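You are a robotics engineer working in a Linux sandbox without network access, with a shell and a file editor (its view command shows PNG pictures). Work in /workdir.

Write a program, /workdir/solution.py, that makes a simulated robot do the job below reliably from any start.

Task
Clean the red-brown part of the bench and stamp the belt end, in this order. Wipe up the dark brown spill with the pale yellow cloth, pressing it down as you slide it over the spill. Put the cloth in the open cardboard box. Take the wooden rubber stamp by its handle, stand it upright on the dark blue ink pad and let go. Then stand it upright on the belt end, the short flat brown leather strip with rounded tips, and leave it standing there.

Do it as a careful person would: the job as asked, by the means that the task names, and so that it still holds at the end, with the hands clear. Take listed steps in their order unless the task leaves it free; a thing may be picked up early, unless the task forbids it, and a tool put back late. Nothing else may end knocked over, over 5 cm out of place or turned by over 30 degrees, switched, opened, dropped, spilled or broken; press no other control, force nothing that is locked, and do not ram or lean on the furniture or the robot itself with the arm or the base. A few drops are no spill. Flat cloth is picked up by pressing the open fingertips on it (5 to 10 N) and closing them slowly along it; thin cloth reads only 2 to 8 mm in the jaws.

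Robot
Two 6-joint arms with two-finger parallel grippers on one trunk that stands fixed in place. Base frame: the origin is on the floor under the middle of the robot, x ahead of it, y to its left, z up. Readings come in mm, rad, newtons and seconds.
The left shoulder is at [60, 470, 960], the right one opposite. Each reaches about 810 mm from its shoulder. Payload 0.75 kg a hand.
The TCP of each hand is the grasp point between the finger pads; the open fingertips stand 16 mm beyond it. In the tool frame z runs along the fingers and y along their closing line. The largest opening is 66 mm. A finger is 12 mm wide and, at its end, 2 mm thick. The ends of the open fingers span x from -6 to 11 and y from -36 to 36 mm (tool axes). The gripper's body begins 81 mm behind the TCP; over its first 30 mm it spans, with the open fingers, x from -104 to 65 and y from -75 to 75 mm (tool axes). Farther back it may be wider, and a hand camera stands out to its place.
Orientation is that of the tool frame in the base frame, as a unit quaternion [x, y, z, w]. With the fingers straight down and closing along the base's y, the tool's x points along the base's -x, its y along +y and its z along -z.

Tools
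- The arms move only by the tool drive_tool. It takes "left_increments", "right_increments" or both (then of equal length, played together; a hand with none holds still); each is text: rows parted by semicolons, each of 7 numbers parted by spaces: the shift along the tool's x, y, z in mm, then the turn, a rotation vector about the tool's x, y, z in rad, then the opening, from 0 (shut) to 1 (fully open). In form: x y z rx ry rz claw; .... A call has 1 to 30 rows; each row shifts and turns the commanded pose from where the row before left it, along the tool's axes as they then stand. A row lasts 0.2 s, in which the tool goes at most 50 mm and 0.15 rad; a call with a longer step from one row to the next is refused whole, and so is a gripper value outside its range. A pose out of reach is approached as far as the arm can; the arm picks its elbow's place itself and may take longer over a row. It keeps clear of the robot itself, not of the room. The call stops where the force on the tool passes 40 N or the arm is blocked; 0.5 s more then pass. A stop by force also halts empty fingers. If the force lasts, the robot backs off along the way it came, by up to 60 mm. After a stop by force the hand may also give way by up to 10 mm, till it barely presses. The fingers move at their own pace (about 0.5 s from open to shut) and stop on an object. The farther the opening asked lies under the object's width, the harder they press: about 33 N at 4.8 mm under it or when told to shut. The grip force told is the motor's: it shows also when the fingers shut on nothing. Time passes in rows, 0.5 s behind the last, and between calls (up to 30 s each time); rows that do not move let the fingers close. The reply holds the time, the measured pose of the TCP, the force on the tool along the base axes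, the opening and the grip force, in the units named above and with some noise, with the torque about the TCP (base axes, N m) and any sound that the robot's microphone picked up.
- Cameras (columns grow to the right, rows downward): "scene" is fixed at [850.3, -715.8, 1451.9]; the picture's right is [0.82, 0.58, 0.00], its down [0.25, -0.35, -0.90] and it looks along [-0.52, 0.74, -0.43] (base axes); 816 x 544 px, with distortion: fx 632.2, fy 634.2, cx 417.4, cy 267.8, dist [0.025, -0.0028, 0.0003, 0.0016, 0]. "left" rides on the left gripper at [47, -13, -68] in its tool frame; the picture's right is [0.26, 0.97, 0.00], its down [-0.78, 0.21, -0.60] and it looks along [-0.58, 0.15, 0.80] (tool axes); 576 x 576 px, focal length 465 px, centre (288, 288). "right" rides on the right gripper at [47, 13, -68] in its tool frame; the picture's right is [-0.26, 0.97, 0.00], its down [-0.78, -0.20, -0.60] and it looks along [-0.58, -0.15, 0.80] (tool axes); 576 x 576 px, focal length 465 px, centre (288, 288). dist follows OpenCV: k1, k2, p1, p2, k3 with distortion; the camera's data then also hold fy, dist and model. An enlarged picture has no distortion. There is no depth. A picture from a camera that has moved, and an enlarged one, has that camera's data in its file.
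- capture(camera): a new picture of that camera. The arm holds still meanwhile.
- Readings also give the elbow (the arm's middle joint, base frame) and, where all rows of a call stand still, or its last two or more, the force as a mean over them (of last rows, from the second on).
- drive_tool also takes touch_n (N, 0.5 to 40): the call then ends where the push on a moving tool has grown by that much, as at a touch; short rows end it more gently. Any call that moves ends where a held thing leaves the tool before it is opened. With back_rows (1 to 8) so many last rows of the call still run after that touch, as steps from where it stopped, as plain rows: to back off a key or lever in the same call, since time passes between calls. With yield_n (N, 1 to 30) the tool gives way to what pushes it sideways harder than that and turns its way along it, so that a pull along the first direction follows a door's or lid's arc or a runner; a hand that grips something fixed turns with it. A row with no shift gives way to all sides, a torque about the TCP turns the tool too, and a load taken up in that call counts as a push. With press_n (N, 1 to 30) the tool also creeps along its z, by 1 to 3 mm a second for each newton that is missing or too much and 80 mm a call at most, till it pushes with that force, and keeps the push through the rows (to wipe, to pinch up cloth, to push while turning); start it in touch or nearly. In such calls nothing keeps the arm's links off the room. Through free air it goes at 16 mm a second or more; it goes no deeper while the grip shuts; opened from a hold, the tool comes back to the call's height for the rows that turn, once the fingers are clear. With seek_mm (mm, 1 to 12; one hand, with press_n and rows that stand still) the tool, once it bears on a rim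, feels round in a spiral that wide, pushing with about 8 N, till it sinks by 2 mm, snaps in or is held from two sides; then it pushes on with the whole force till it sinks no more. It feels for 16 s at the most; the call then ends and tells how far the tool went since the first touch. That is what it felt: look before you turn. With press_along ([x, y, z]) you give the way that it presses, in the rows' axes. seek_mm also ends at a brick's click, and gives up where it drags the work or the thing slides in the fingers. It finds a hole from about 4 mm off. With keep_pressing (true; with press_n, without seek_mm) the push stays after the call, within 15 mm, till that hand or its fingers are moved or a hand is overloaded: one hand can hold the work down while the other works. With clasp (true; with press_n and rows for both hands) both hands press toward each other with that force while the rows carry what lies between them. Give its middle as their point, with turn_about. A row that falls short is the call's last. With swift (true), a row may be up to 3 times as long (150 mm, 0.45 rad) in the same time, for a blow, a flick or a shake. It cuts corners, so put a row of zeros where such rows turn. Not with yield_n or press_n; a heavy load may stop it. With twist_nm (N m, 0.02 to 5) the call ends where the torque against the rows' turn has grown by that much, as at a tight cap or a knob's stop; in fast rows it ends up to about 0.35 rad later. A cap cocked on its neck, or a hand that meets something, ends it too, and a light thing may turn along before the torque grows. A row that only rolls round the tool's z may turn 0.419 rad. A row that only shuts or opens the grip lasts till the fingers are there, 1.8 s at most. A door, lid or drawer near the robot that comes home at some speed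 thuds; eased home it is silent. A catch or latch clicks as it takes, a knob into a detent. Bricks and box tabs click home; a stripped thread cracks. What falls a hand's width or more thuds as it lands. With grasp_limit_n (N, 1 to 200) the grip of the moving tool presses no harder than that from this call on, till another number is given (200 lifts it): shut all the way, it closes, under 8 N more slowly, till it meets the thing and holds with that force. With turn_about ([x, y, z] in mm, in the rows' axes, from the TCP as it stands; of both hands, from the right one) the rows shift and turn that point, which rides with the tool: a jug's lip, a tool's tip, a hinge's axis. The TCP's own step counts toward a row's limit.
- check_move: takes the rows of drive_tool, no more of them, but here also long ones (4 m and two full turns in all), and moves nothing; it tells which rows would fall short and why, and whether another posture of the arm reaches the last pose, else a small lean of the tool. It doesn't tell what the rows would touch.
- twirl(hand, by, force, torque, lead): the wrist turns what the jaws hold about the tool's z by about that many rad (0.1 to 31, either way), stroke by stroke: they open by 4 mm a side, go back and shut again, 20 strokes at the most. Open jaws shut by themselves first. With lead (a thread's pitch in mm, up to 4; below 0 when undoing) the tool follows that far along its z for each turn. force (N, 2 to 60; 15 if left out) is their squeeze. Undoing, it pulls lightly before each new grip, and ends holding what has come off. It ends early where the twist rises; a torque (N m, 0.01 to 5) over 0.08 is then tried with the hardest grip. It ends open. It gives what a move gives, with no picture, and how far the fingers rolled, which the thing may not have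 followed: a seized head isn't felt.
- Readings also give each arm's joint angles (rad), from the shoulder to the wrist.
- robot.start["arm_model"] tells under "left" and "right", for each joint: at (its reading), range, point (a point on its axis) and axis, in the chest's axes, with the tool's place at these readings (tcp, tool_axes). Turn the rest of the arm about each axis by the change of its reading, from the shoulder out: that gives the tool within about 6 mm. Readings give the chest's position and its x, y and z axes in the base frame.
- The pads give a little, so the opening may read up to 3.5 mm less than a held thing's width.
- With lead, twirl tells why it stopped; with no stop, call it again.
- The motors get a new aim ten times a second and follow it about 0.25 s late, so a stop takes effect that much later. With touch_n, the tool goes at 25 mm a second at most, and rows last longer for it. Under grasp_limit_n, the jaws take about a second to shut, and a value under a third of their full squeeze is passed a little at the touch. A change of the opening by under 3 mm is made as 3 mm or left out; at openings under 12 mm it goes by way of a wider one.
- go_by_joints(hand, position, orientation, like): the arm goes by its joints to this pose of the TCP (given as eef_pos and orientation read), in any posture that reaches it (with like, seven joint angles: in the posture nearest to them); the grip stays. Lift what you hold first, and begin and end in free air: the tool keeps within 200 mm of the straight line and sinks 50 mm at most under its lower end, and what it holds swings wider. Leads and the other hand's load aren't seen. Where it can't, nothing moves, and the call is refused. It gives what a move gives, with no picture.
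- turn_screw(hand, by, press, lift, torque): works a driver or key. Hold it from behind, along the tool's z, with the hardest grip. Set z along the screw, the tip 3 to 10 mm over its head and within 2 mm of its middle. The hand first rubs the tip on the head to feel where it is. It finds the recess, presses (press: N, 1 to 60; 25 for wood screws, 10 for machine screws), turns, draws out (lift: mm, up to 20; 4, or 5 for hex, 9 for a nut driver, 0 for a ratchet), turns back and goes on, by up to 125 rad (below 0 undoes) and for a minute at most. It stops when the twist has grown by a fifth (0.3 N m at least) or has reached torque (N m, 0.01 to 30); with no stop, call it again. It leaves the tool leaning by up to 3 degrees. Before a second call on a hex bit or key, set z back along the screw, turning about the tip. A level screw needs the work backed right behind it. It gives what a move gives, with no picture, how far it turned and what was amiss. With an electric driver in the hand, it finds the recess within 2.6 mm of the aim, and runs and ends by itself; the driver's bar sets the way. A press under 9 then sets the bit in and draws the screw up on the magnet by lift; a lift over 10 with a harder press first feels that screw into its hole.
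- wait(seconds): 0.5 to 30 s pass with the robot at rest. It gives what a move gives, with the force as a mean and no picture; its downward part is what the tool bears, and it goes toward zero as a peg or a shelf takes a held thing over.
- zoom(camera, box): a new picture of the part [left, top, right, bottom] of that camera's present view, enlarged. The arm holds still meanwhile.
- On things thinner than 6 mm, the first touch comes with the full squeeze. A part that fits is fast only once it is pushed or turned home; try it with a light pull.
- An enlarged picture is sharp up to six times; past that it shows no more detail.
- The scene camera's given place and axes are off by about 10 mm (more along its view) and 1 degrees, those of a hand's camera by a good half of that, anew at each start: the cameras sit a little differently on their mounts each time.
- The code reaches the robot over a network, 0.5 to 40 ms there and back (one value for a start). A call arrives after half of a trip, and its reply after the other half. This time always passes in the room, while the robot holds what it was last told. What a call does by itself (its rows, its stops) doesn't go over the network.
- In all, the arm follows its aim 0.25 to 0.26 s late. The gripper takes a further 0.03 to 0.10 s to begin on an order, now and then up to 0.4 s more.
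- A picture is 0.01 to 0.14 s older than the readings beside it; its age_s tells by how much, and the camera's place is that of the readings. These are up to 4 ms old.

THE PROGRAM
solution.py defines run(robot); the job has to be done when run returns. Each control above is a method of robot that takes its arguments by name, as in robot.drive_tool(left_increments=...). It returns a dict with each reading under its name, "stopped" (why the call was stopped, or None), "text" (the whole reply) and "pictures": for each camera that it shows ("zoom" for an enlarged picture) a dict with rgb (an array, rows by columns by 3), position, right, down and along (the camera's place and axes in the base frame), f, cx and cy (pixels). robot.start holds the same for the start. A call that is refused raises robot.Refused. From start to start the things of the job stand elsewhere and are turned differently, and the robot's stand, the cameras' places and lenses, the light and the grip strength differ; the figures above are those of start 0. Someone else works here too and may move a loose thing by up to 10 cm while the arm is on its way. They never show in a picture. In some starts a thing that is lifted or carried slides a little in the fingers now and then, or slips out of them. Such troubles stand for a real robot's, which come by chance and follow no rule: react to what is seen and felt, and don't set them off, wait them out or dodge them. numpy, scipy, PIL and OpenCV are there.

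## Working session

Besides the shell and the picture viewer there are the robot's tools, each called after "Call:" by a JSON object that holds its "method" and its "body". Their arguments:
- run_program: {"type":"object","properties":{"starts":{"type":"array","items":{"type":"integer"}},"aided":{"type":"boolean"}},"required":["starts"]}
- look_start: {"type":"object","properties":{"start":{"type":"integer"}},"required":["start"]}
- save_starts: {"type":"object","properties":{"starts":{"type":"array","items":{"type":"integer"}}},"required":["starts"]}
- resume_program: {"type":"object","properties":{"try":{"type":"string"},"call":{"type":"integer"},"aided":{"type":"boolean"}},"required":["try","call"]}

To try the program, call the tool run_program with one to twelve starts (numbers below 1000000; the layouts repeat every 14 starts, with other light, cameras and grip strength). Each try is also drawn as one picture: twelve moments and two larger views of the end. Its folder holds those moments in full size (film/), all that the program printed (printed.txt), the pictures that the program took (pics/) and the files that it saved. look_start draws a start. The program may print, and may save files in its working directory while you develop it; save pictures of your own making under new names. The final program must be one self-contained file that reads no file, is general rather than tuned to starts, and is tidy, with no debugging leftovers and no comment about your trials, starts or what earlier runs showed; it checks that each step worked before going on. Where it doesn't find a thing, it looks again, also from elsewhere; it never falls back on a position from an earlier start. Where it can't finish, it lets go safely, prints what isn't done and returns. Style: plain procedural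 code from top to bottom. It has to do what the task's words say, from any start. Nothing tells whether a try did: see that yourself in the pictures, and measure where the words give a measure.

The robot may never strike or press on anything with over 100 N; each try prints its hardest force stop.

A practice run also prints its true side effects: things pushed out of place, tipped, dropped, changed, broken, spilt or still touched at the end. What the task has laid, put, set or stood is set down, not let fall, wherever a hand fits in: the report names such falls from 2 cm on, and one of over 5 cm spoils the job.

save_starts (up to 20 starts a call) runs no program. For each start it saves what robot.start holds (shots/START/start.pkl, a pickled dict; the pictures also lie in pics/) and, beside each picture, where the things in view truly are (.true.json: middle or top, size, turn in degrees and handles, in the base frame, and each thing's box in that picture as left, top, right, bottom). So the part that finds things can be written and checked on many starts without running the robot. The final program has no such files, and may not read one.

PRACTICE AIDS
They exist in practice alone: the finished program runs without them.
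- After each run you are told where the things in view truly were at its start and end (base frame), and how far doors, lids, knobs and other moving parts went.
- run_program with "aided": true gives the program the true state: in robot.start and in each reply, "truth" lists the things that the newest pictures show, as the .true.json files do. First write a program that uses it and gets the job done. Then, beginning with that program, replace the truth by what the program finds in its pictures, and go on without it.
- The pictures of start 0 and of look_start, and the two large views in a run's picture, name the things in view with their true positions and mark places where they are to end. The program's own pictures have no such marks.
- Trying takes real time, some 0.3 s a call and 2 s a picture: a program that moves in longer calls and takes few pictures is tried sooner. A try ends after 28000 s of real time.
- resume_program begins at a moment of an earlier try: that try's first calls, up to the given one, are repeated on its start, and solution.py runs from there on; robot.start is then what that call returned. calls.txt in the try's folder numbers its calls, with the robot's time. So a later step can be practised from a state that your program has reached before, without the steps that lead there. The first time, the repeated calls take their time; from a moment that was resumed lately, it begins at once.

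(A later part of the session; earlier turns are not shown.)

View /workdir/dev/ov0.jpg

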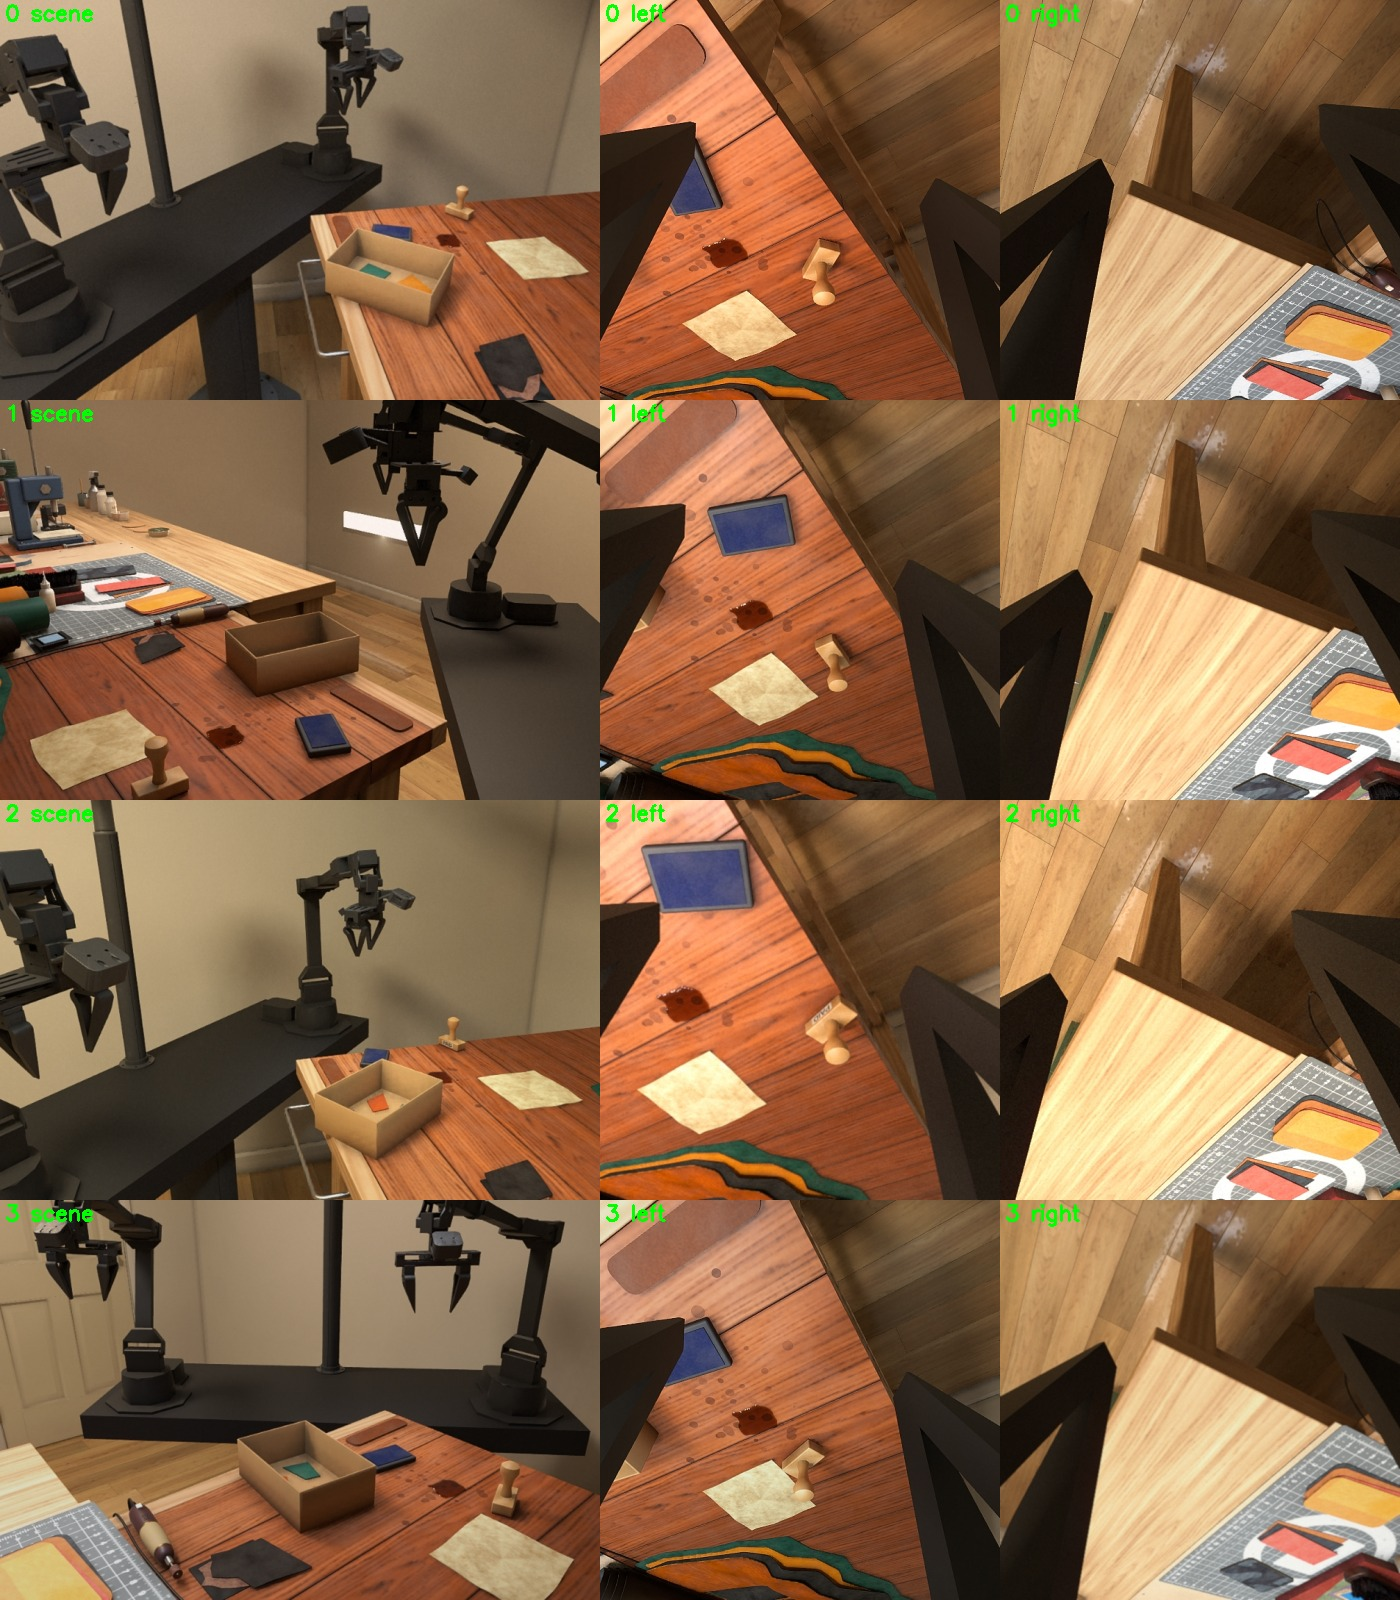

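View /workdir/dev/ov4.jpg

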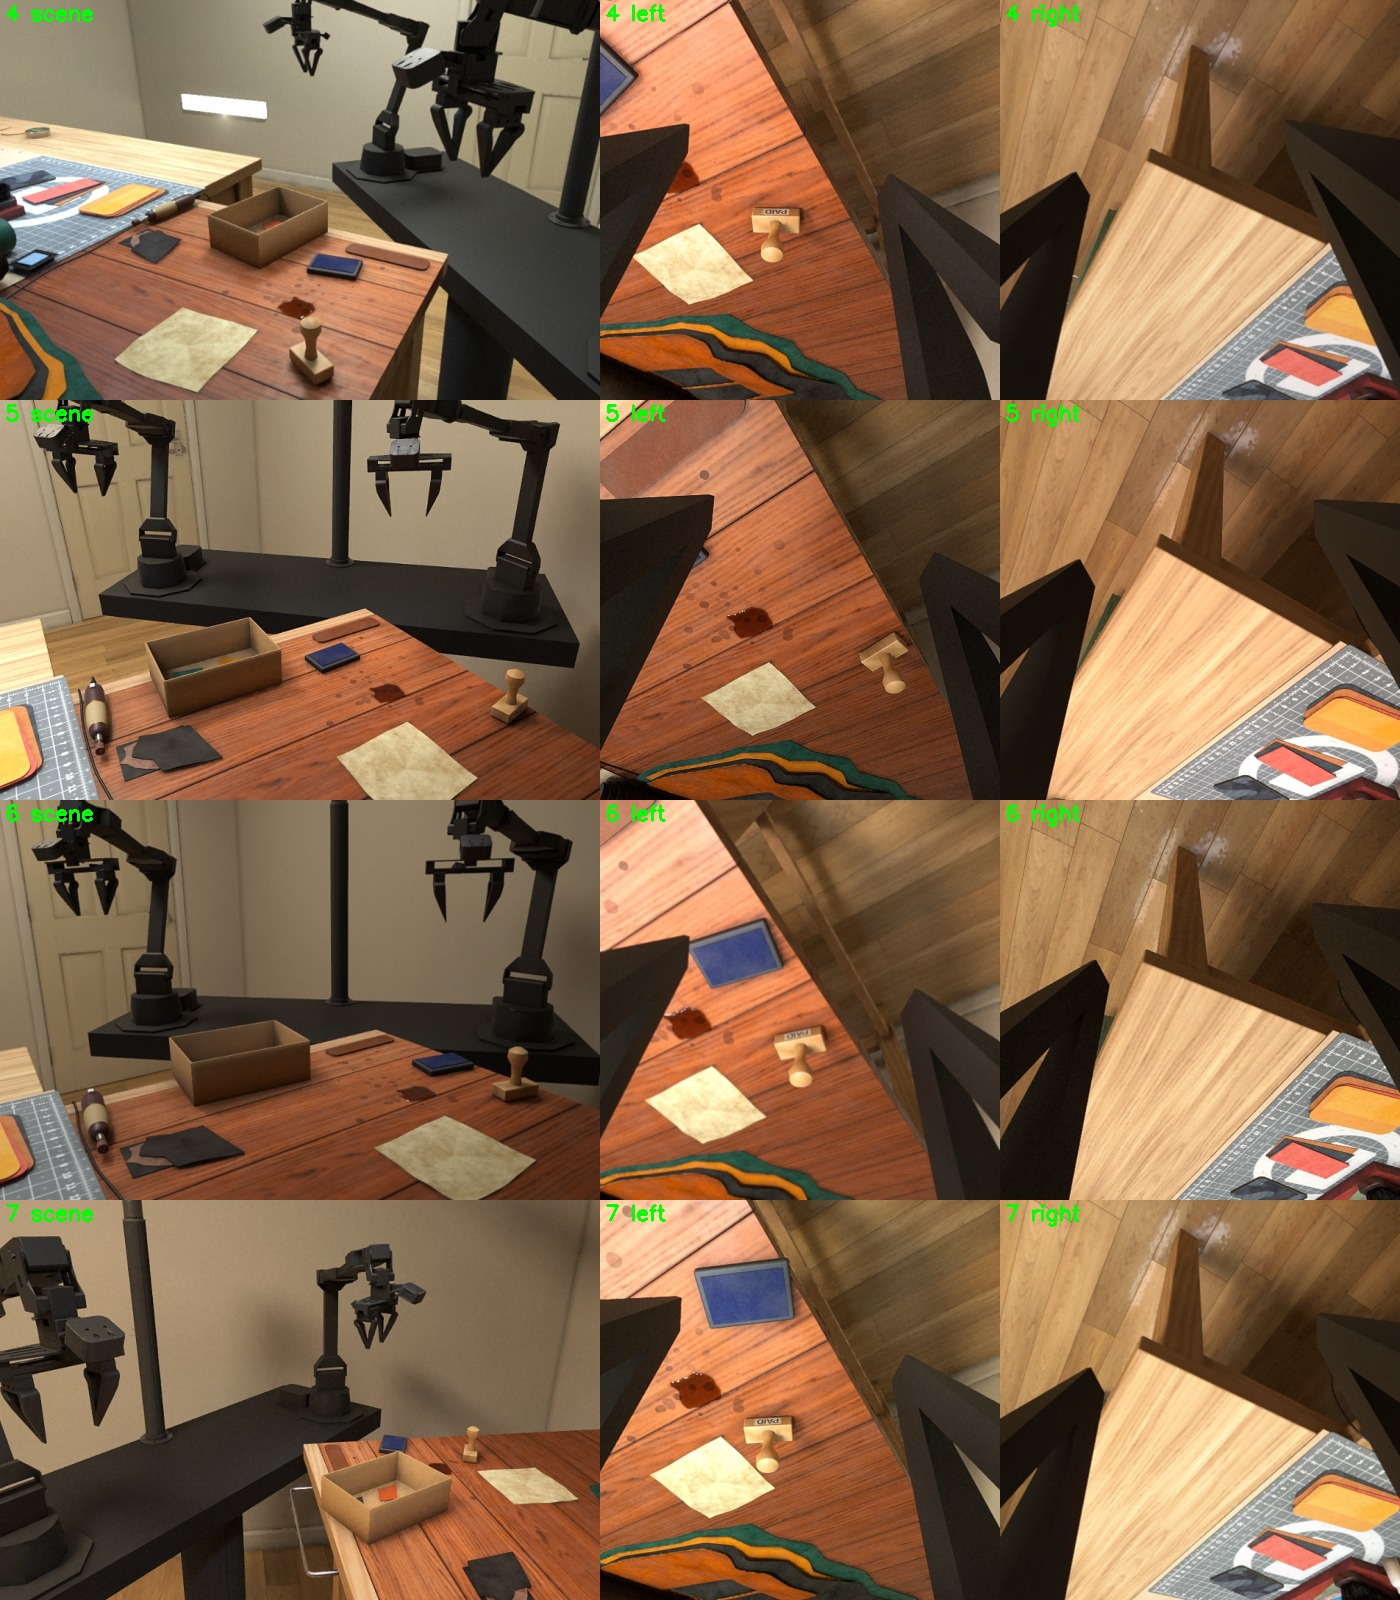

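View /workdir/dev/ov8.jpg

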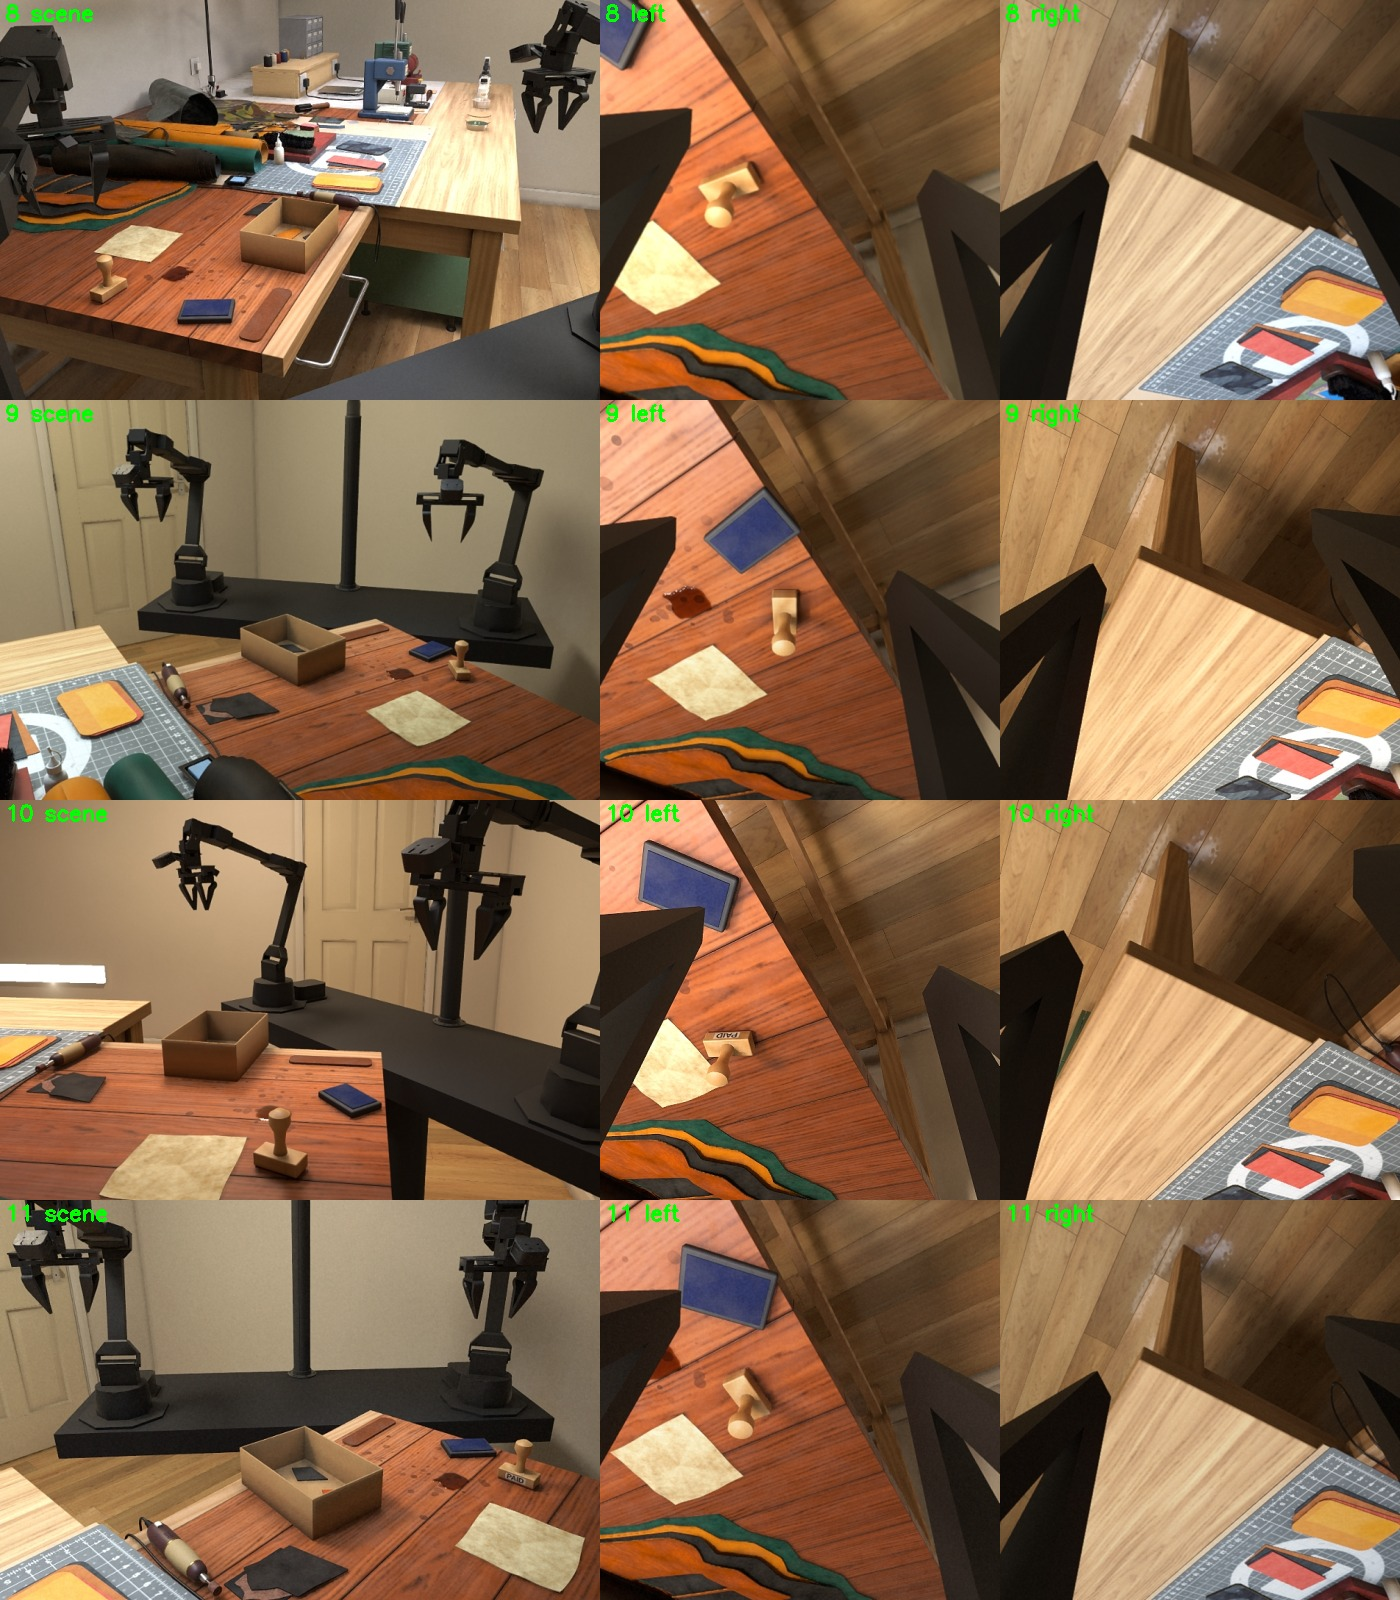

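View /workdir/dev/ov12.jpg

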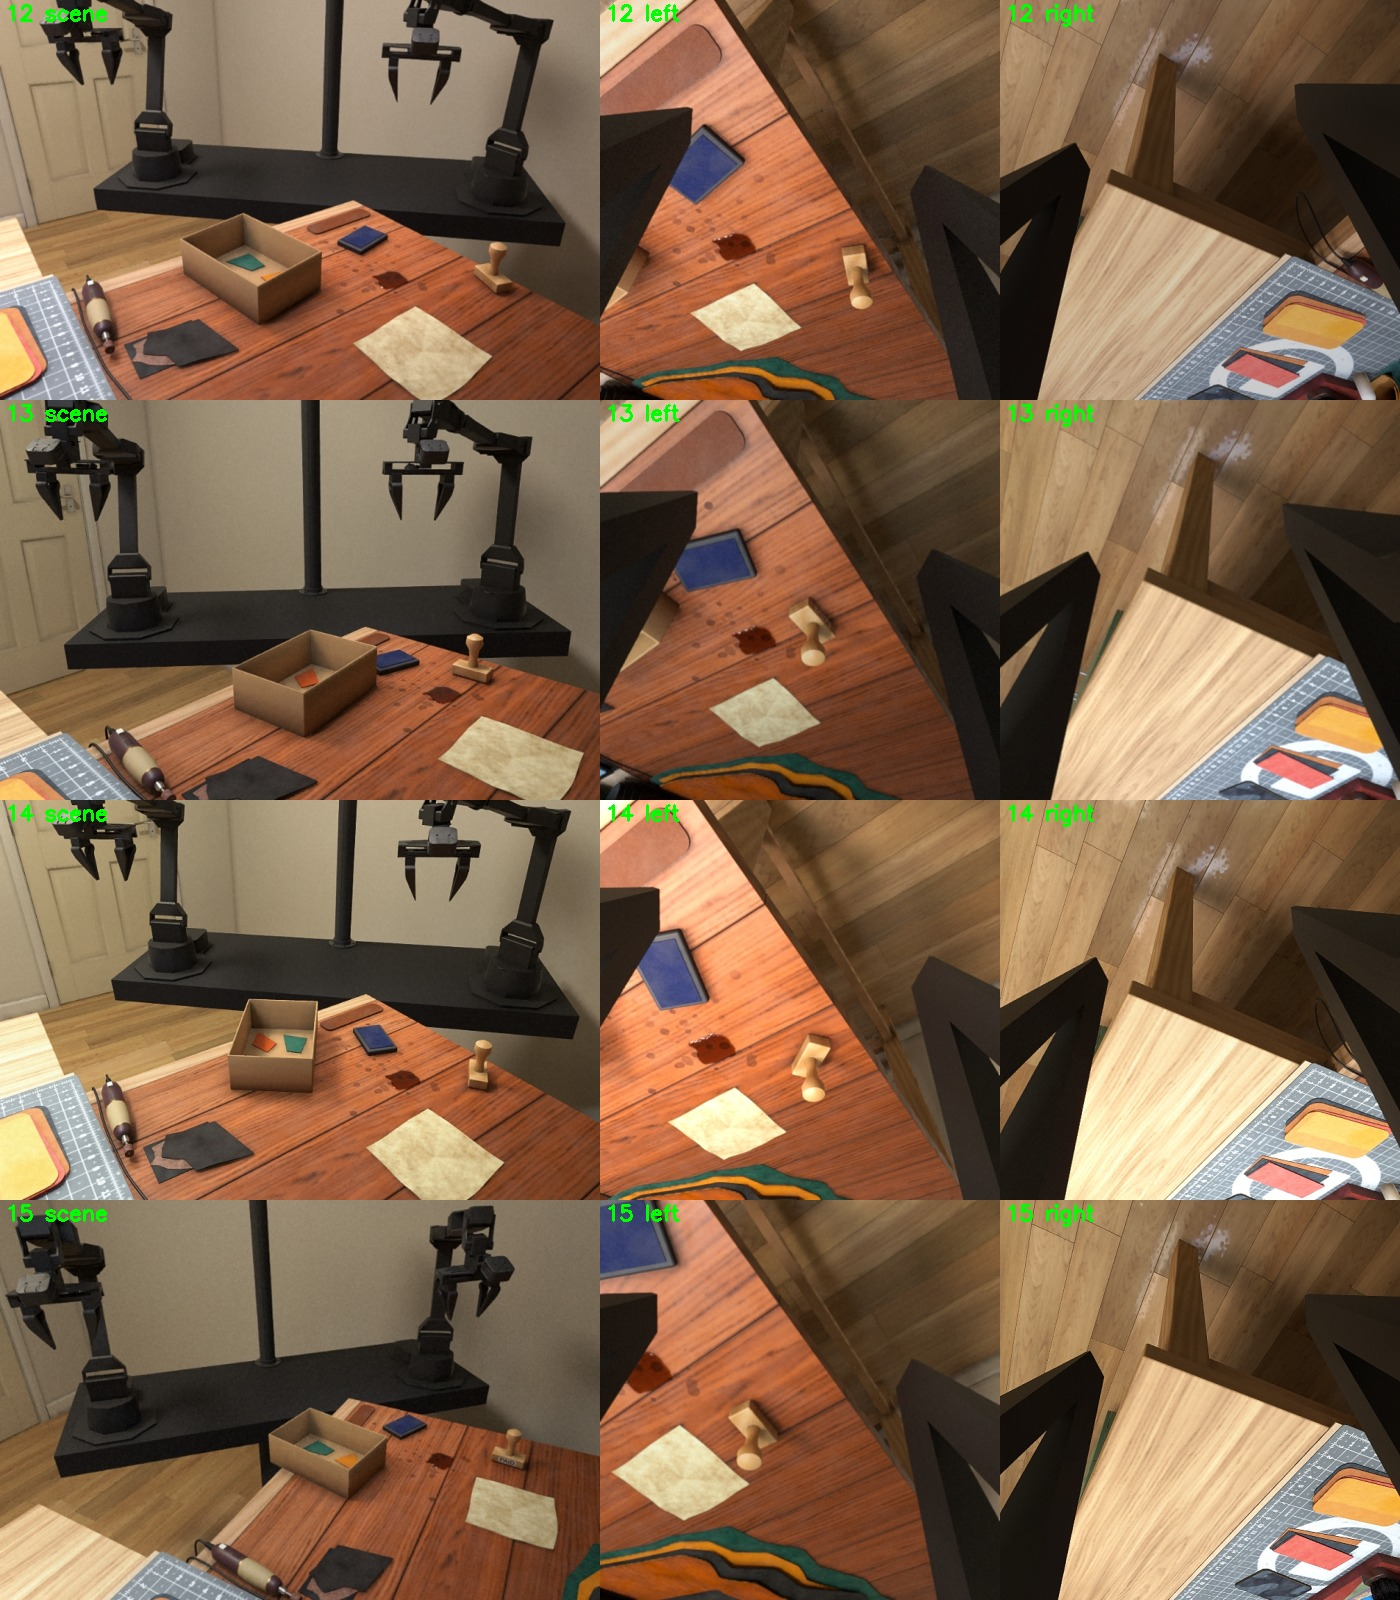

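```bash
cd /workdir; python3 -c "
import json,pickle
for i in range(20):
    s=pickle.load(open(f'shots/{i}/start.pkl','rb'))
    T={}
    for c in ['scene','left','right']:
        for t in json.load(open(f'shots/{i}/pics/000_{c}.true.json'))['things']:
            T.setdefault(t['name'],t); 
            if 'box' in t: T[t['name']].setdefault('in',[]).append(c[0])
    print(i,'L',s['left_eef_pos'],'R',s['right_eef_pos'],'chest',s['chest position'],'scene',s['pictures']['scene']['position'],s['pictures']['scene']['f'])
    for n,t in T.items(): print('    ',n,t['centre'],t.get('size'),t.get('yaw'),t.get('foot_top_z'),t.get('in'))
"
```

```text
0 L [280.8, 216.8, 1142.6] R [300.8, -470.6, 1158.6] chest [-0.1, -0.1, 960.1] scene [ 850.3 -715.8 1451.9] 632.2
     polishing cloth [736.0, 224.0, 886.0] None None None ['s', 'l']
     offcut box [536.0, -48.0, 920.0] [200.0, 140.0, 70.0] 6.0 [885.0, 955.0] ['s']
     rubber stamp [542.0, 310.0, 924.0] [62.0, 30.0, 78.0] 172.0 [885.0, 963.0] ['s', 'l']
     ink pad [452.0, 128.0, 892.0] [90.0, 60.0, 14.0] 24.0 [885.0, 899.0] ['s', 'l']
     belt end blank [361.0, 78.0, 887.0] [160.0, 38.0, 4.0] -45.0 [885.0, 889.0] ['s', 'l']
     small leather offcut [489.0, -21.0, 890.0] [70.0, 48.0, 2.0] 23.0 [889.0, 891.0] ['s']
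1 L [276.7, 221.6, 1171.8] R [300.3, -470.6, 1158.5] chest [-0.1, -0.1, 960.1] scene [ 335.6  874.  1330.4] 731.3
     polishing cloth [701.0, 259.0, 886.0] None None None ['s', 'l']
     offcut box [466.0, -12.0, 920.0] [200.0, 140.0, 70.0] 35.0 [885.0, 955.0] ['s', 'l']
     rubber stamp [576.0, 348.0, 924.0] [62.0, 30.0, 78.0] 41.0 [885.0, 963.0] ['s', 'l']
     ink pad [392.0, 206.0, 892.0] [90.0, 60.0, 14.0] -70.0 [885.0, 899.0] ['s', 'l']
     belt end blank [325.0, 113.0, 887.0] [160.0, 38.0, 4.0] -45.0 [885.0, 889.0] ['s', 'l']
2 L [309.4, 282.2, 1142.0] R [300.5, -470.3, 1158.8] chest [0.1, 0.3, 960.1] scene [ 820.7 -753.3 1373. ] 664.9
     polishing cloth [701.0, 259.0, 886.0] None None None ['s', 'l']
     offcut box [489.0, -6.0, 920.0] [200.0, 140.0, 70.0] -103.0 [885.0, 955.0] ['s']
     rubber stamp [503.0, 394.0, 924.0] [62.0, 30.0, 78.0] -25.0 [885.0, 963.0] ['s', 'l']
     ink pad [373.0, 225.0, 892.0] [90.0, 60.0, 14.0] -72.0 [885.0, 899.0] ['s', 'l']
     belt end blank [325.0, 113.0, 887.0] [160.0, 38.0, 4.0] -45.0 [885.0, 889.0] ['s']
     small leather offcut [468.0, 43.0, 890.0] [70.0, 48.0, 2.0] -104.0 [889.0, 891.0] ['s']
3 L [285.6, 210.6, 1142.0] R [300.7, -469.8, 1158.1] chest [0.1, -0.1, 960.1] scene [1279.    41.8 1343.2] 695.9
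     polishing cloth [701.0, 259.0, 886.0] None None None ['s', 'l']
     offcut box [549.0, -21.0, 920.0] [200.0, 140.0, 70.0] 38.0 [885.0, 955.0] ['s', 'l']
     rubber stamp [576.0, 297.0, 924.0] [62.0, 30.0, 78.0] 156.0 [885.0, 963.0] ['s', 'l']
     ink pad [445.0, 124.0, 892.0] [90.0, 60.0, 14.0] -56.0 [885.0, 899.0] ['s', 'l']
     belt end blank [325.0, 113.0, 887.0] [160.0, 38.0, 4.0] -45.0 [885.0, 889.0] ['s', 'l']
     small leather offcut [495.0, -23.0, 890.0] [70.0, 48.0, 2.0] 54.0 [889.0, 891.0] ['s']
4 L [324.6, 325.8, 1142.3] R [300.5, -469.8, 1158.0] chest [-0.0, 0.2, 959.9] scene [ 693.8  838.6 1343. ] 668.5
     polishing cloth [701.0, 259.0, 886.0] None None None ['s', 'l']
     offcut box [515.0, -28.0, 920.0] [200.0, 140.0, 70.0] 33.0 [885.0, 955.0] ['s']
     rubber stamp [549.0, 356.0, 924.0] [62.0, 30.0, 78.0] -73.0 [885.0, 963.0] ['s', 'l']
     ink pad [432.0, 125.0, 892.0] [90.0, 60.0, 14.0] -35.0 [885.0, 899.0] ['s', 'l']
     belt end blank [325.0, 113.0, 887.0] [160.0, 38.0, 4.0] -45.0 [885.0, 889.0] ['s']
5 L [281.2, 215.8, 1142.4] R [300.6, -470.0, 1157.9] chest [-0.1, 0.0, 960.1] scene [1241.2  258.3 1383.7] 669.1
     polishing cloth [701.0, 259.0, 886.0] None None None ['s', 'l']
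     offcut box [559.0, -85.0, 920.0] [200.0, 140.0, 70.0] 132.0 [885.0, 955.0] ['s']
     rubber stamp [539.0, 410.0, 924.0] [62.0, 30.0, 78.0] 146.0 [885.0, 963.0] ['s', 'l']
     ink pad [448.0, 107.0, 892.0] [90.0, 60.0, 14.0] 138.0 [885.0, 899.0] ['s', 'l']
     belt end blank [325.0, 113.0, 887.0] [160.0, 38.0, 4.0] -45.0 [885.0, 889.0] ['s', 'l']
     small leather offcut [505.0, -72.0, 890.0] [70.0, 48.0, 2.0] 128.0 [889.0, 891.0] ['s']
6 L [289.2, 302.5, 1142.8] R [300.5, -470.2, 1158.4] chest [0.0, 0.0, 960.0] scene [1282.4  193.1 1230.5] 677.5
     polishing cloth [701.0, 259.0, 886.0] None None None ['s', 'l']
     offcut box [512.0, -76.0, 920.0] [200.0, 140.0, 70.0] -51.0 [885.0, 955.0] ['s']
     rubber stamp [515.0, 364.0, 924.0] [62.0, 30.0, 78.0] -60.0 [885.0, 963.0] ['s', 'l']
     ink pad [413.0, 264.0, 892.0] [90.0, 60.0, 14.0] 123.0 [885.0, 899.0] ['s', 'l']
     belt end blank [325.0, 113.0, 887.0] [160.0, 38.0, 4.0] -45.0 [885.0, 889.0] ['s', 'l']
7 L [316.0, 274.4, 1142.4] R [300.4, -470.0, 1158.5] chest [-0.1, -0.2, 959.8] scene [ 864.7 -738.1 1380. ] 653.0
     polishing cloth [701.0, 259.0, 886.0] None None None ['s', 'l']
     offcut box [510.0, -6.0, 920.0] [200.0, 140.0, 70.0] -109.0 [885.0, 955.0] ['s']
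     rubber stamp [564.0, 316.0, 924.0] [62.0, 30.0, 78.0] -73.0 [885.0, 963.0] ['s', 'l']
     ink pad [394.0, 258.0, 892.0] [90.0, 60.0, 14.0] -69.0 [885.0, 899.0] ['s', 'l']
     belt end blank [325.0, 113.0, 887.0] [160.0, 38.0, 4.0] -45.0 [885.0, 889.0] ['s']
     small leather offcut [495.0, 45.0, 890.0] [70.0, 48.0, 2.0] -111.0 [889.0, 891.0] ['s', 's']
8 L [343.7, 390.8, 1142.5] R [300.5, -470.0, 1158.1] chest [0.0, 0.1, 959.9] scene [-407.8  401.2 1406.5] 731.3
     polishing cloth [701.0, 259.0, 886.0] None None None ['s', 'l']
     offcut box [535.0, -30.0, 920.0] [200.0, 140.0, 70.0] -48.0 [885.0, 955.0] ['s']
     rubber stamp [511.0, 346.0, 924.0] [62.0, 30.0, 78.0] 128.0 [885.0, 963.0] ['s', 'l']
     ink pad [371.0, 205.0, 892.0] [90.0, 60.0, 14.0] -115.0 [885.0, 899.0] ['s', 'l']
     belt end blank [325.0, 113.0, 887.0] [160.0, 38.0, 4.0] -45.0 [885.0, 889.0] ['s']
9 L [291.1, 301.4, 1142.8] R [300.0, -470.2, 1158.1] chest [-0.0, -0.1, 959.9] scene [1596.8  244.1 1415. ] 731.3
     polishing cloth [701.0, 259.0, 886.0] None None None ['s', 'l']
     offcut box [523.0, -23.0, 920.0] [200.0, 140.0, 70.0] -125.0 [885.0, 955.0] ['s']
     rubber stamp [506.0, 342.0, 924.0] [62.0, 30.0, 78.0] -166.0 [885.0, 963.0] ['s', 'l']
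     ink pad [409.0, 283.0, 892.0] [90.0, 60.0, 14.0] 142.0 [885.0, 899.0] ['s', 'l']
     belt end blank [325.0, 113.0, 887.0] [160.0, 38.0, 4.0] -45.0 [885.0, 889.0] ['s', 'l']
10 L [332.3, 386.9, 1142.9] R [300.4, -470.2, 1158.1] chest [0.2, 0.1, 960.0] scene [ 909.2  788.4 1236.5] 672.2
     polishing cloth [701.0, 259.0, 886.0] None None None ['s', 'l']
     offcut box [484.0, -34.0, 920.0] [200.0, 140.0, 70.0] 40.0 [885.0, 955.0] ['s']
     rubber stamp [605.0, 343.0, 924.0] [62.0, 30.0, 78.0] -66.0 [885.0, 963.0] ['s', 'l']
     ink pad [417.0, 266.0, 892.0] [90.0, 60.0, 14.0] 86.0 [885.0, 899.0] ['s', 'l']
     belt end blank [325.0, 113.0, 887.0] [160.0, 38.0, 4.0] -45.0 [885.0, 889.0] ['s']
11 L [345.4, 339.8, 1142.1] R [300.4, -470.0, 1158.5] chest [-0.1, 0.1, 960.2] scene [1271.9  -76.  1350.1] 675.7
     polishing cloth [701.0, 259.0, 886.0] None None None ['s', 'l']
     offcut box [555.0, -33.0, 920.0] [200.0, 140.0, 70.0] -146.0 [885.0, 955.0] ['s']
     rubber stamp [538.0, 332.0, 924.0] [62.0, 30.0, 78.0] 43.0 [885.0, 963.0] ['s', 'l']
     ink pad [422.0, 286.0, 892.0] [90.0, 60.0, 14.0] 89.0 [885.0, 899.0] ['s', 'l']
     belt end blank [325.0, 113.0, 887.0] [160.0, 38.0, 4.0] -45.0 [885.0, 889.0] ['s']
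12 L [279.3, 218.2, 1142.2] R [300.3, -470.3, 1158.3] chest [0.1, 0.1, 960.0] scene [1265.6  126.1 1354.3] 656.3
     polishing cloth [736.0, 224.0, 886.0] None None None ['s', 'l']
     offcut box [605.0, -55.0, 920.0] [200.0, 140.0, 70.0] 55.0 [885.0, 955.0] ['s', 'l']
     rubber stamp [547.0, 354.0, 924.0] [62.0, 30.0, 78.0] -154.0 [885.0, 963.0] ['s', 'l']
     ink pad [441.0, 130.0, 892.0] [90.0, 60.0, 14.0] -35.0 [885.0, 899.0] ['s', 'l']
     belt end blank [361.0, 78.0, 887.0] [160.0, 38.0, 4.0] -45.0 [885.0, 889.0] ['s', 'l']
13 L [289.6, 204.9, 1142.1] R [300.5, -469.9, 1158.1] chest [0.1, 0.0, 960.0] scene [1297.8  -47.5 1279.8] 683.9
     polishing cloth [736.0, 224.0, 886.0] None None None ['s', 'l']
     offcut box [558.0, -35.0, 920.0] [200.0, 140.0, 70.0] -39.0 [885.0, 955.0] ['s', 'l']
     rubber stamp [504.0, 251.0, 924.0] [62.0, 30.0, 78.0] -132.0 [885.0, 963.0] ['s', 'l']
     ink pad [448.0, 120.0, 892.0] [90.0, 60.0, 14.0] 117.0 [885.0, 899.0] ['s', 'l']
     belt end blank [361.0, 78.0, 887.0] [160.0, 38.0, 4.0] -45.0 [885.0, 889.0] ['s', 'l']
     small leather offcut [504.0, -31.0, 890.0] [70.0, 48.0, 2.0] -41.0 [889.0, 891.0] ['s']
14 L [281.6, 216.0, 1142.6] R [300.7, -470.5, 1158.8] chest [0.0, 0.0, 959.9] scene [1251.9  128.1 1395.7] 641.3
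     polishing cloth [736.0, 224.0, 886.0] None None None ['s', 'l']
     offcut box [536.0, -48.0, 920.0] [200.0, 140.0, 70.0] 6.0 [885.0, 955.0] ['s']
     rubber stamp [542.0, 310.0, 924.0] [62.0, 30.0, 78.0] 172.0 [885.0, 963.0] ['s', 'l']
     ink pad [452.0, 128.0, 892.0] [90.0, 60.0, 14.0] 24.0 [885.0, 899.0] ['s', 'l']
     belt end blank [361.0, 78.0, 887.0] [160.0, 38.0, 4.0] -45.0 [885.0, 889.0] ['s', 'l']
     small leather offcut [489.0, -21.0, 890.0] [70.0, 48.0, 2.0] 23.0 [889.0, 891.0] ['s']
15 L [356.7, 346.9, 1142.3] R [300.4, -470.4, 1158.6] chest [0.0, -0.1, 960.1] scene [1199.5 -260.7 1452.8] 615.0
     polishing cloth [701.0, 259.0, 886.0] None None None ['s', 'l']
     offcut box [466.0, -12.0, 920.0] [200.0, 140.0, 70.0] 35.0 [885.0, 955.0] ['s']
     rubber stamp [576.0, 348.0, 924.0] [62.0, 30.0, 78.0] 41.0 [885.0, 963.0] ['s', 'l']
     ink pad [392.0, 206.0, 892.0] [90.0, 60.0, 14.0] -70.0 [885.0, 899.0] ['s', 'l']
     belt end blank [325.0, 113.0, 887.0] [160.0, 38.0, 4.0] -45.0 [885.0, 889.0] ['s']
     small leather offcut [486.0, 40.0, 890.0] [70.0, 48.0, 2.0] 31.0 [889.0, 891.0] ['s', 's']
16 L [313.4, 342.5, 1168.8] R [300.5, -470.4, 1158.7] chest [0.0, 0.0, 959.9] scene [ 752.7  829.  1328.8] 661.5
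     polishing cloth [701.0, 259.0, 886.0] None None None ['s', 'l']
     offcut box [489.0, -6.0, 920.0] [200.0, 140.0, 70.0] -103.0 [885.0, 955.0] ['s']
     rubber stamp [503.0, 394.0, 924.0] [62.0, 30.0, 78.0] -25.0 [885.0, 963.0] ['s', 'l']
     ink pad [373.0, 225.0, 892.0] [90.0, 60.0, 14.0] -72.0 [885.0, 899.0] ['s', 'l']
     belt end blank [325.0, 113.0, 887.0] [160.0, 38.0, 4.0] -45.0 [885.0, 889.0] ['s']
17 L [288.1, 206.8, 1141.9] R [300.7, -470.3, 1157.7] chest [-0.2, 0.2, 960.0] scene [1263.4    1.7 1395. ] 714.7
     polishing cloth [701.0, 259.0, 886.0] None None None ['s', 'l']
     offcut box [549.0, -21.0, 920.0] [200.0, 140.0, 70.0] 38.0 [885.0, 955.0] ['s']
     rubber stamp [576.0, 297.0, 924.0] [62.0, 30.0, 78.0] 156.0 [885.0, 963.0] ['s', 'l']
     ink pad [445.0, 124.0, 892.0] [90.0, 60.0, 14.0] -56.0 [885.0, 899.0] ['s', 'l']
     belt end blank [325.0, 113.0, 887.0] [160.0, 38.0, 4.0] -45.0 [885.0, 889.0] ['s', 'l']
     small leather offcut [495.0, -23.0, 890.0] [70.0, 48.0, 2.0] 54.0 [889.0, 891.0] ['s', 's', 's']
18 L [291.5, 301.0, 1142.4] R [300.9, -469.9, 1158.4] chest [-0.2, 0.1, 960.2] scene [-400.9  449.7 1279.4] 731.3
     polishing cloth [701.0, 259.0, 886.0] None None None ['s', 'l']
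     offcut box [515.0, -28.0, 920.0] [200.0, 140.0, 70.0] 33.0 [885.0, 955.0] ['s']
     rubber stamp [549.0, 356.0, 924.0] [62.0, 30.0, 78.0] -73.0 [885.0, 963.0] ['s', 'l']
     ink pad [432.0, 125.0, 892.0] [90.0, 60.0, 14.0] -35.0 [885.0, 899.0] ['s', 'l']
     belt end blank [325.0, 113.0, 887.0] [160.0, 38.0, 4.0] -45.0 [885.0, 889.0] ['s', 'l']
19 L [296.2, 295.9, 1142.8] R [300.7, -469.9, 1158.2] chest [0.1, 0.1, 960.1] scene [1066.3 -535.6 1426.3] 588.0
     polishing cloth [701.0, 259.0, 886.0] None None None ['s', 'l']
     offcut box [559.0, -85.0, 920.0] [200.0, 140.0, 70.0] 132.0 [885.0, 955.0] ['s']
     rubber stamp [539.0, 410.0, 924.0] [62.0, 30.0, 78.0] 146.0 [885.0, 963.0] ['s', 'l']
     ink pad [448.0, 107.0, 892.0] [90.0, 60.0, 14.0] 138.0 [885.0, 899.0] ['s']
     belt end blank [325.0, 113.0, 887.0] [160.0, 38.0, 4.0] -45.0 [885.0, 889.0] ['s']
```

```bash
cd /workdir; cat > dev/logwrap.py <<'EOF'

# ---- development wrapper (not part of the final program) ----
import pickle as _pk
class _Log:
    def __init__(s, r):
        s._r = r; s.start = r.start; s.Refused = r.Refused; s.log = [('start', {}, s._pack(r.start))]
    def _pack(s, out):
        o = dict(out)
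        o['pictures'] = {}
        for c, p in (out.get('pictures') or {}).items():
            q = dict(p); q['png'] = cv2.imencode('.png', np.ascontiguousarray(q.pop('rgb')[:, :, ::-1]))[1].tobytes(); o['pictures'][c] = q
        return o
    def __getattr__(s, n):
        f = getattr(s._r, n)
        def g(**k):
            out = f(**k); s.log.append((n, k, s._pack(out))); return out
        return g
_run = run
def run(robot):
    r = _Log(robot)
    try:
        _run(r)
    finally:
        _pk.dump(r.log, open('log.pkl', 'wb'))
EOF
cat > dev/exp1.py <<'EOF'
import numpy as np, cv2, time
from scipy.spatial.transform import Rotation as Rot
SH=np.array([60,470,960.])
def pose(r): return np.array(r['left_eef_pos']), Rot.from_quat(r['left_orientation']).as_matrix()
def orient(p,tilt=0,roll=0):
    az=np.arctan2(p[1]-SH[1],p[0]-SH[0])
    return (Rot.from_euler('z',az)*Rot.from_euler('y',np.pi-np.radians(tilt))*Rot.from_euler('z',np.radians(roll))).as_matrix()
def rows(p0,R0,p1,R1,claw,step=30,turn=0.12):
    rv=Rot.from_matrix(R0.T@R1).as_rotvec()
    n=int(max(1,np.ceil(np.linalg.norm(p1-p0)/step),np.ceil(np.linalg.norm(rv)/turn)))
    out=[];R=R0
    for i in range(n):
        out.append([*(R.T@(p1-p0)/n),*(rv/n),claw]); R=R@Rot.from_rotvec(rv/n).as_matrix()
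    return out
def txt(rs): return '; '.join(' '.join('%.5f'%v for v in r) for r in rs)
def run(robot):
    r=robot.start
    p,R=pose(r)
    def show(tag,r):
        q,Q=pose(r)
        print(tag,'t',r['time'],'err',np.round(q-p,1),np.round(np.degrees(Rot.from_matrix(Q@R.T).as_rotvec()),2),'F',r['left_wrist_force'],r['stopped'],list(r.get('pictures',{})))
    for i in range(3):
        r=robot.drive_tool(left_increments='0 0 0 0 0 0 1'); show('zero',r)
    print(r['text'])
    P=[((300,330,1200),0,0),((360,300,1200),0,0),((400,200,1200),0,0),((420,330,1120),0,0),((420,330,1120),0,30),((420,330,1120),0,-30),((400,200,1050),0,0),((330,150,1050),0,0),((330,150,1000),0,0),((330,150,1000),0,45),((330,150,1000),0,-45),((330,150,1000),0,90),((450,200,1020),0,0),((450,200,1020),-15,0),((450,200,1020),15,0),((520,300,1030),0,0),((600,250,1030),30,0),((690,240,980),38,0),((500,50,1060),30,0),((520,-20,1040),40,0),((400,200,1050),0,0),((300,330,1200),0,0)]
    for t,tilt,roll in P:
        t=np.array(t,float); Rt=orient(t,tilt,roll)
        r=robot.drive_tool(left_increments=txt(rows(p,R,t,Rt,1)+[[0]*6+[1]]*2)); p,R=t,Rt
        show(str((t,tilt,roll)),r)
        r=robot.capture(camera='left'); show('   cap',r)
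    print(r['text'])
    for c in (0.6,0.3,0.0):
        r=robot.drive_tool(left_increments=txt([[0]*6+[c]]*2)); r=robot.capture(camera='left'); print(r['left_width'],r['left_finger_force'])
    r=robot.capture(camera='scene')
    r=robot.zoom(camera='left',box=[144,144,432,432]); print(r['text'],{k:(v if k!='rgb' else v.shape) for k,v in r['pictures']['zoom'].items()})
    r=robot.check_move(left_increments='0 0 100 0 0 0 0; -600 0 0 0 0 0 0'); print(r)
EOF
cat dev/exp1.py dev/logwrap.py > solution.py
python3 -c "
import pickle,numpy as np
from scipy.spatial.transform import Rotation as Rot
for i in range(20):
    s=pickle.load(open(f'shots/{i}/start.pkl','rb'))
    R=Rot.from_quat(s['left_orientation']).as_matrix();p=np.array(s['left_eef_pos']);c=s['pictures']['left']
    print(i,np.round(R.T@(c['position']-p),1),np.round(R.T@c['along'],3),np.round(R.T@c['right'],3),c['f'],c['cx'],c['cy'],c.get('dist'))
"
```

```text
0 [ 47.8 -12.3 -67.7] [-0.575  0.153  0.804] [ 0.256  0.967 -0.   ] 464.6 288.0 288.0 None
1 [ 47.9 -12.9 -67.6] [-0.578  0.153  0.802] [ 0.254  0.967 -0.001] 464.6 288.0 288.0 None
2 [ 47.1 -13.  -67.8] [-0.577  0.154  0.802] [ 0.254  0.967 -0.002] 464.6 288.0 288.0 None
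3 [ 47.9 -12.9 -67.7] [-0.577  0.154  0.802] [ 0.257  0.967 -0.001] 464.6 288.0 288.0 None
4 [ 47.8 -13.  -67.6] [-0.576  0.149  0.803] [0.255 0.967 0.004] 464.6 288.0 288.0 None
5 [ 47.8 -12.4 -68. ] [-0.577  0.152  0.802] [0.256 0.967 0.001] 464.6 288.0 288.0 None
6 [ 48.  -12.4 -67.9] [-0.578  0.151  0.802] [0.256 0.967 0.002] 464.6 288.0 288.0 None
7 [ 47.7 -12.3 -67.9] [-0.576  0.154  0.803] [ 0.256  0.967 -0.002] 464.6 288.0 288.0 None
8 [ 47.2 -12.5 -67.5] [-0.576  0.154  0.803] [ 0.256  0.967 -0.002] 464.6 288.0 288.0 None
9 [ 47.1 -12.6 -67.6] [-0.577  0.151  0.803] [0.256 0.967 0.002] 464.6 288.0 288.0 None
10 [ 47.6 -12.6 -67.6] [-0.577  0.151  0.803] [0.256 0.967 0.001] 464.6 288.0 288.0 None
11 [ 47.1 -12.4 -67.7] [-0.576  0.152  0.803] [0.256 0.967 0.001] 464.6 288.0 288.0 None
12 [ 47.3 -13.1 -67.9] [-0.575  0.153  0.804] [0.258 0.966 0.   ] 464.6 288.0 288.0 None
13 [ 47.1 -12.8 -67.9] [-0.577  0.154  0.802] [ 0.258  0.966 -0.   ] 464.6 288.0 288.0 None
14 [ 47.7 -12.9 -67.7] [-0.577  0.15   0.803] [0.255 0.967 0.002] 464.6 288.0 288.0 None
15 [ 47.4 -12.5 -67.7] [-0.575  0.154  0.803] [ 0.258  0.966 -0.001] 464.6 288.0 288.0 None
16 [ 47.1 -12.6 -67.5] [-0.577  0.155  0.802] [ 0.258  0.966 -0.001] 464.6 288.0 288.0 None
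17 [ 47.6 -12.8 -67.7] [-0.578  0.152  0.802] [0.255 0.967 0.   ] 464.6 288.0 288.0 None
18 [ 47.5 -12.8 -67.7] [-0.577  0.154  0.802] [ 0.256  0.967 -0.002] 464.6 288.0 288.0 None
19 [ 47.3 -12.4 -67.9] [-0.577  0.151  0.803] [0.254 0.967 0.   ] 464.6 288.0 288.0 None
```

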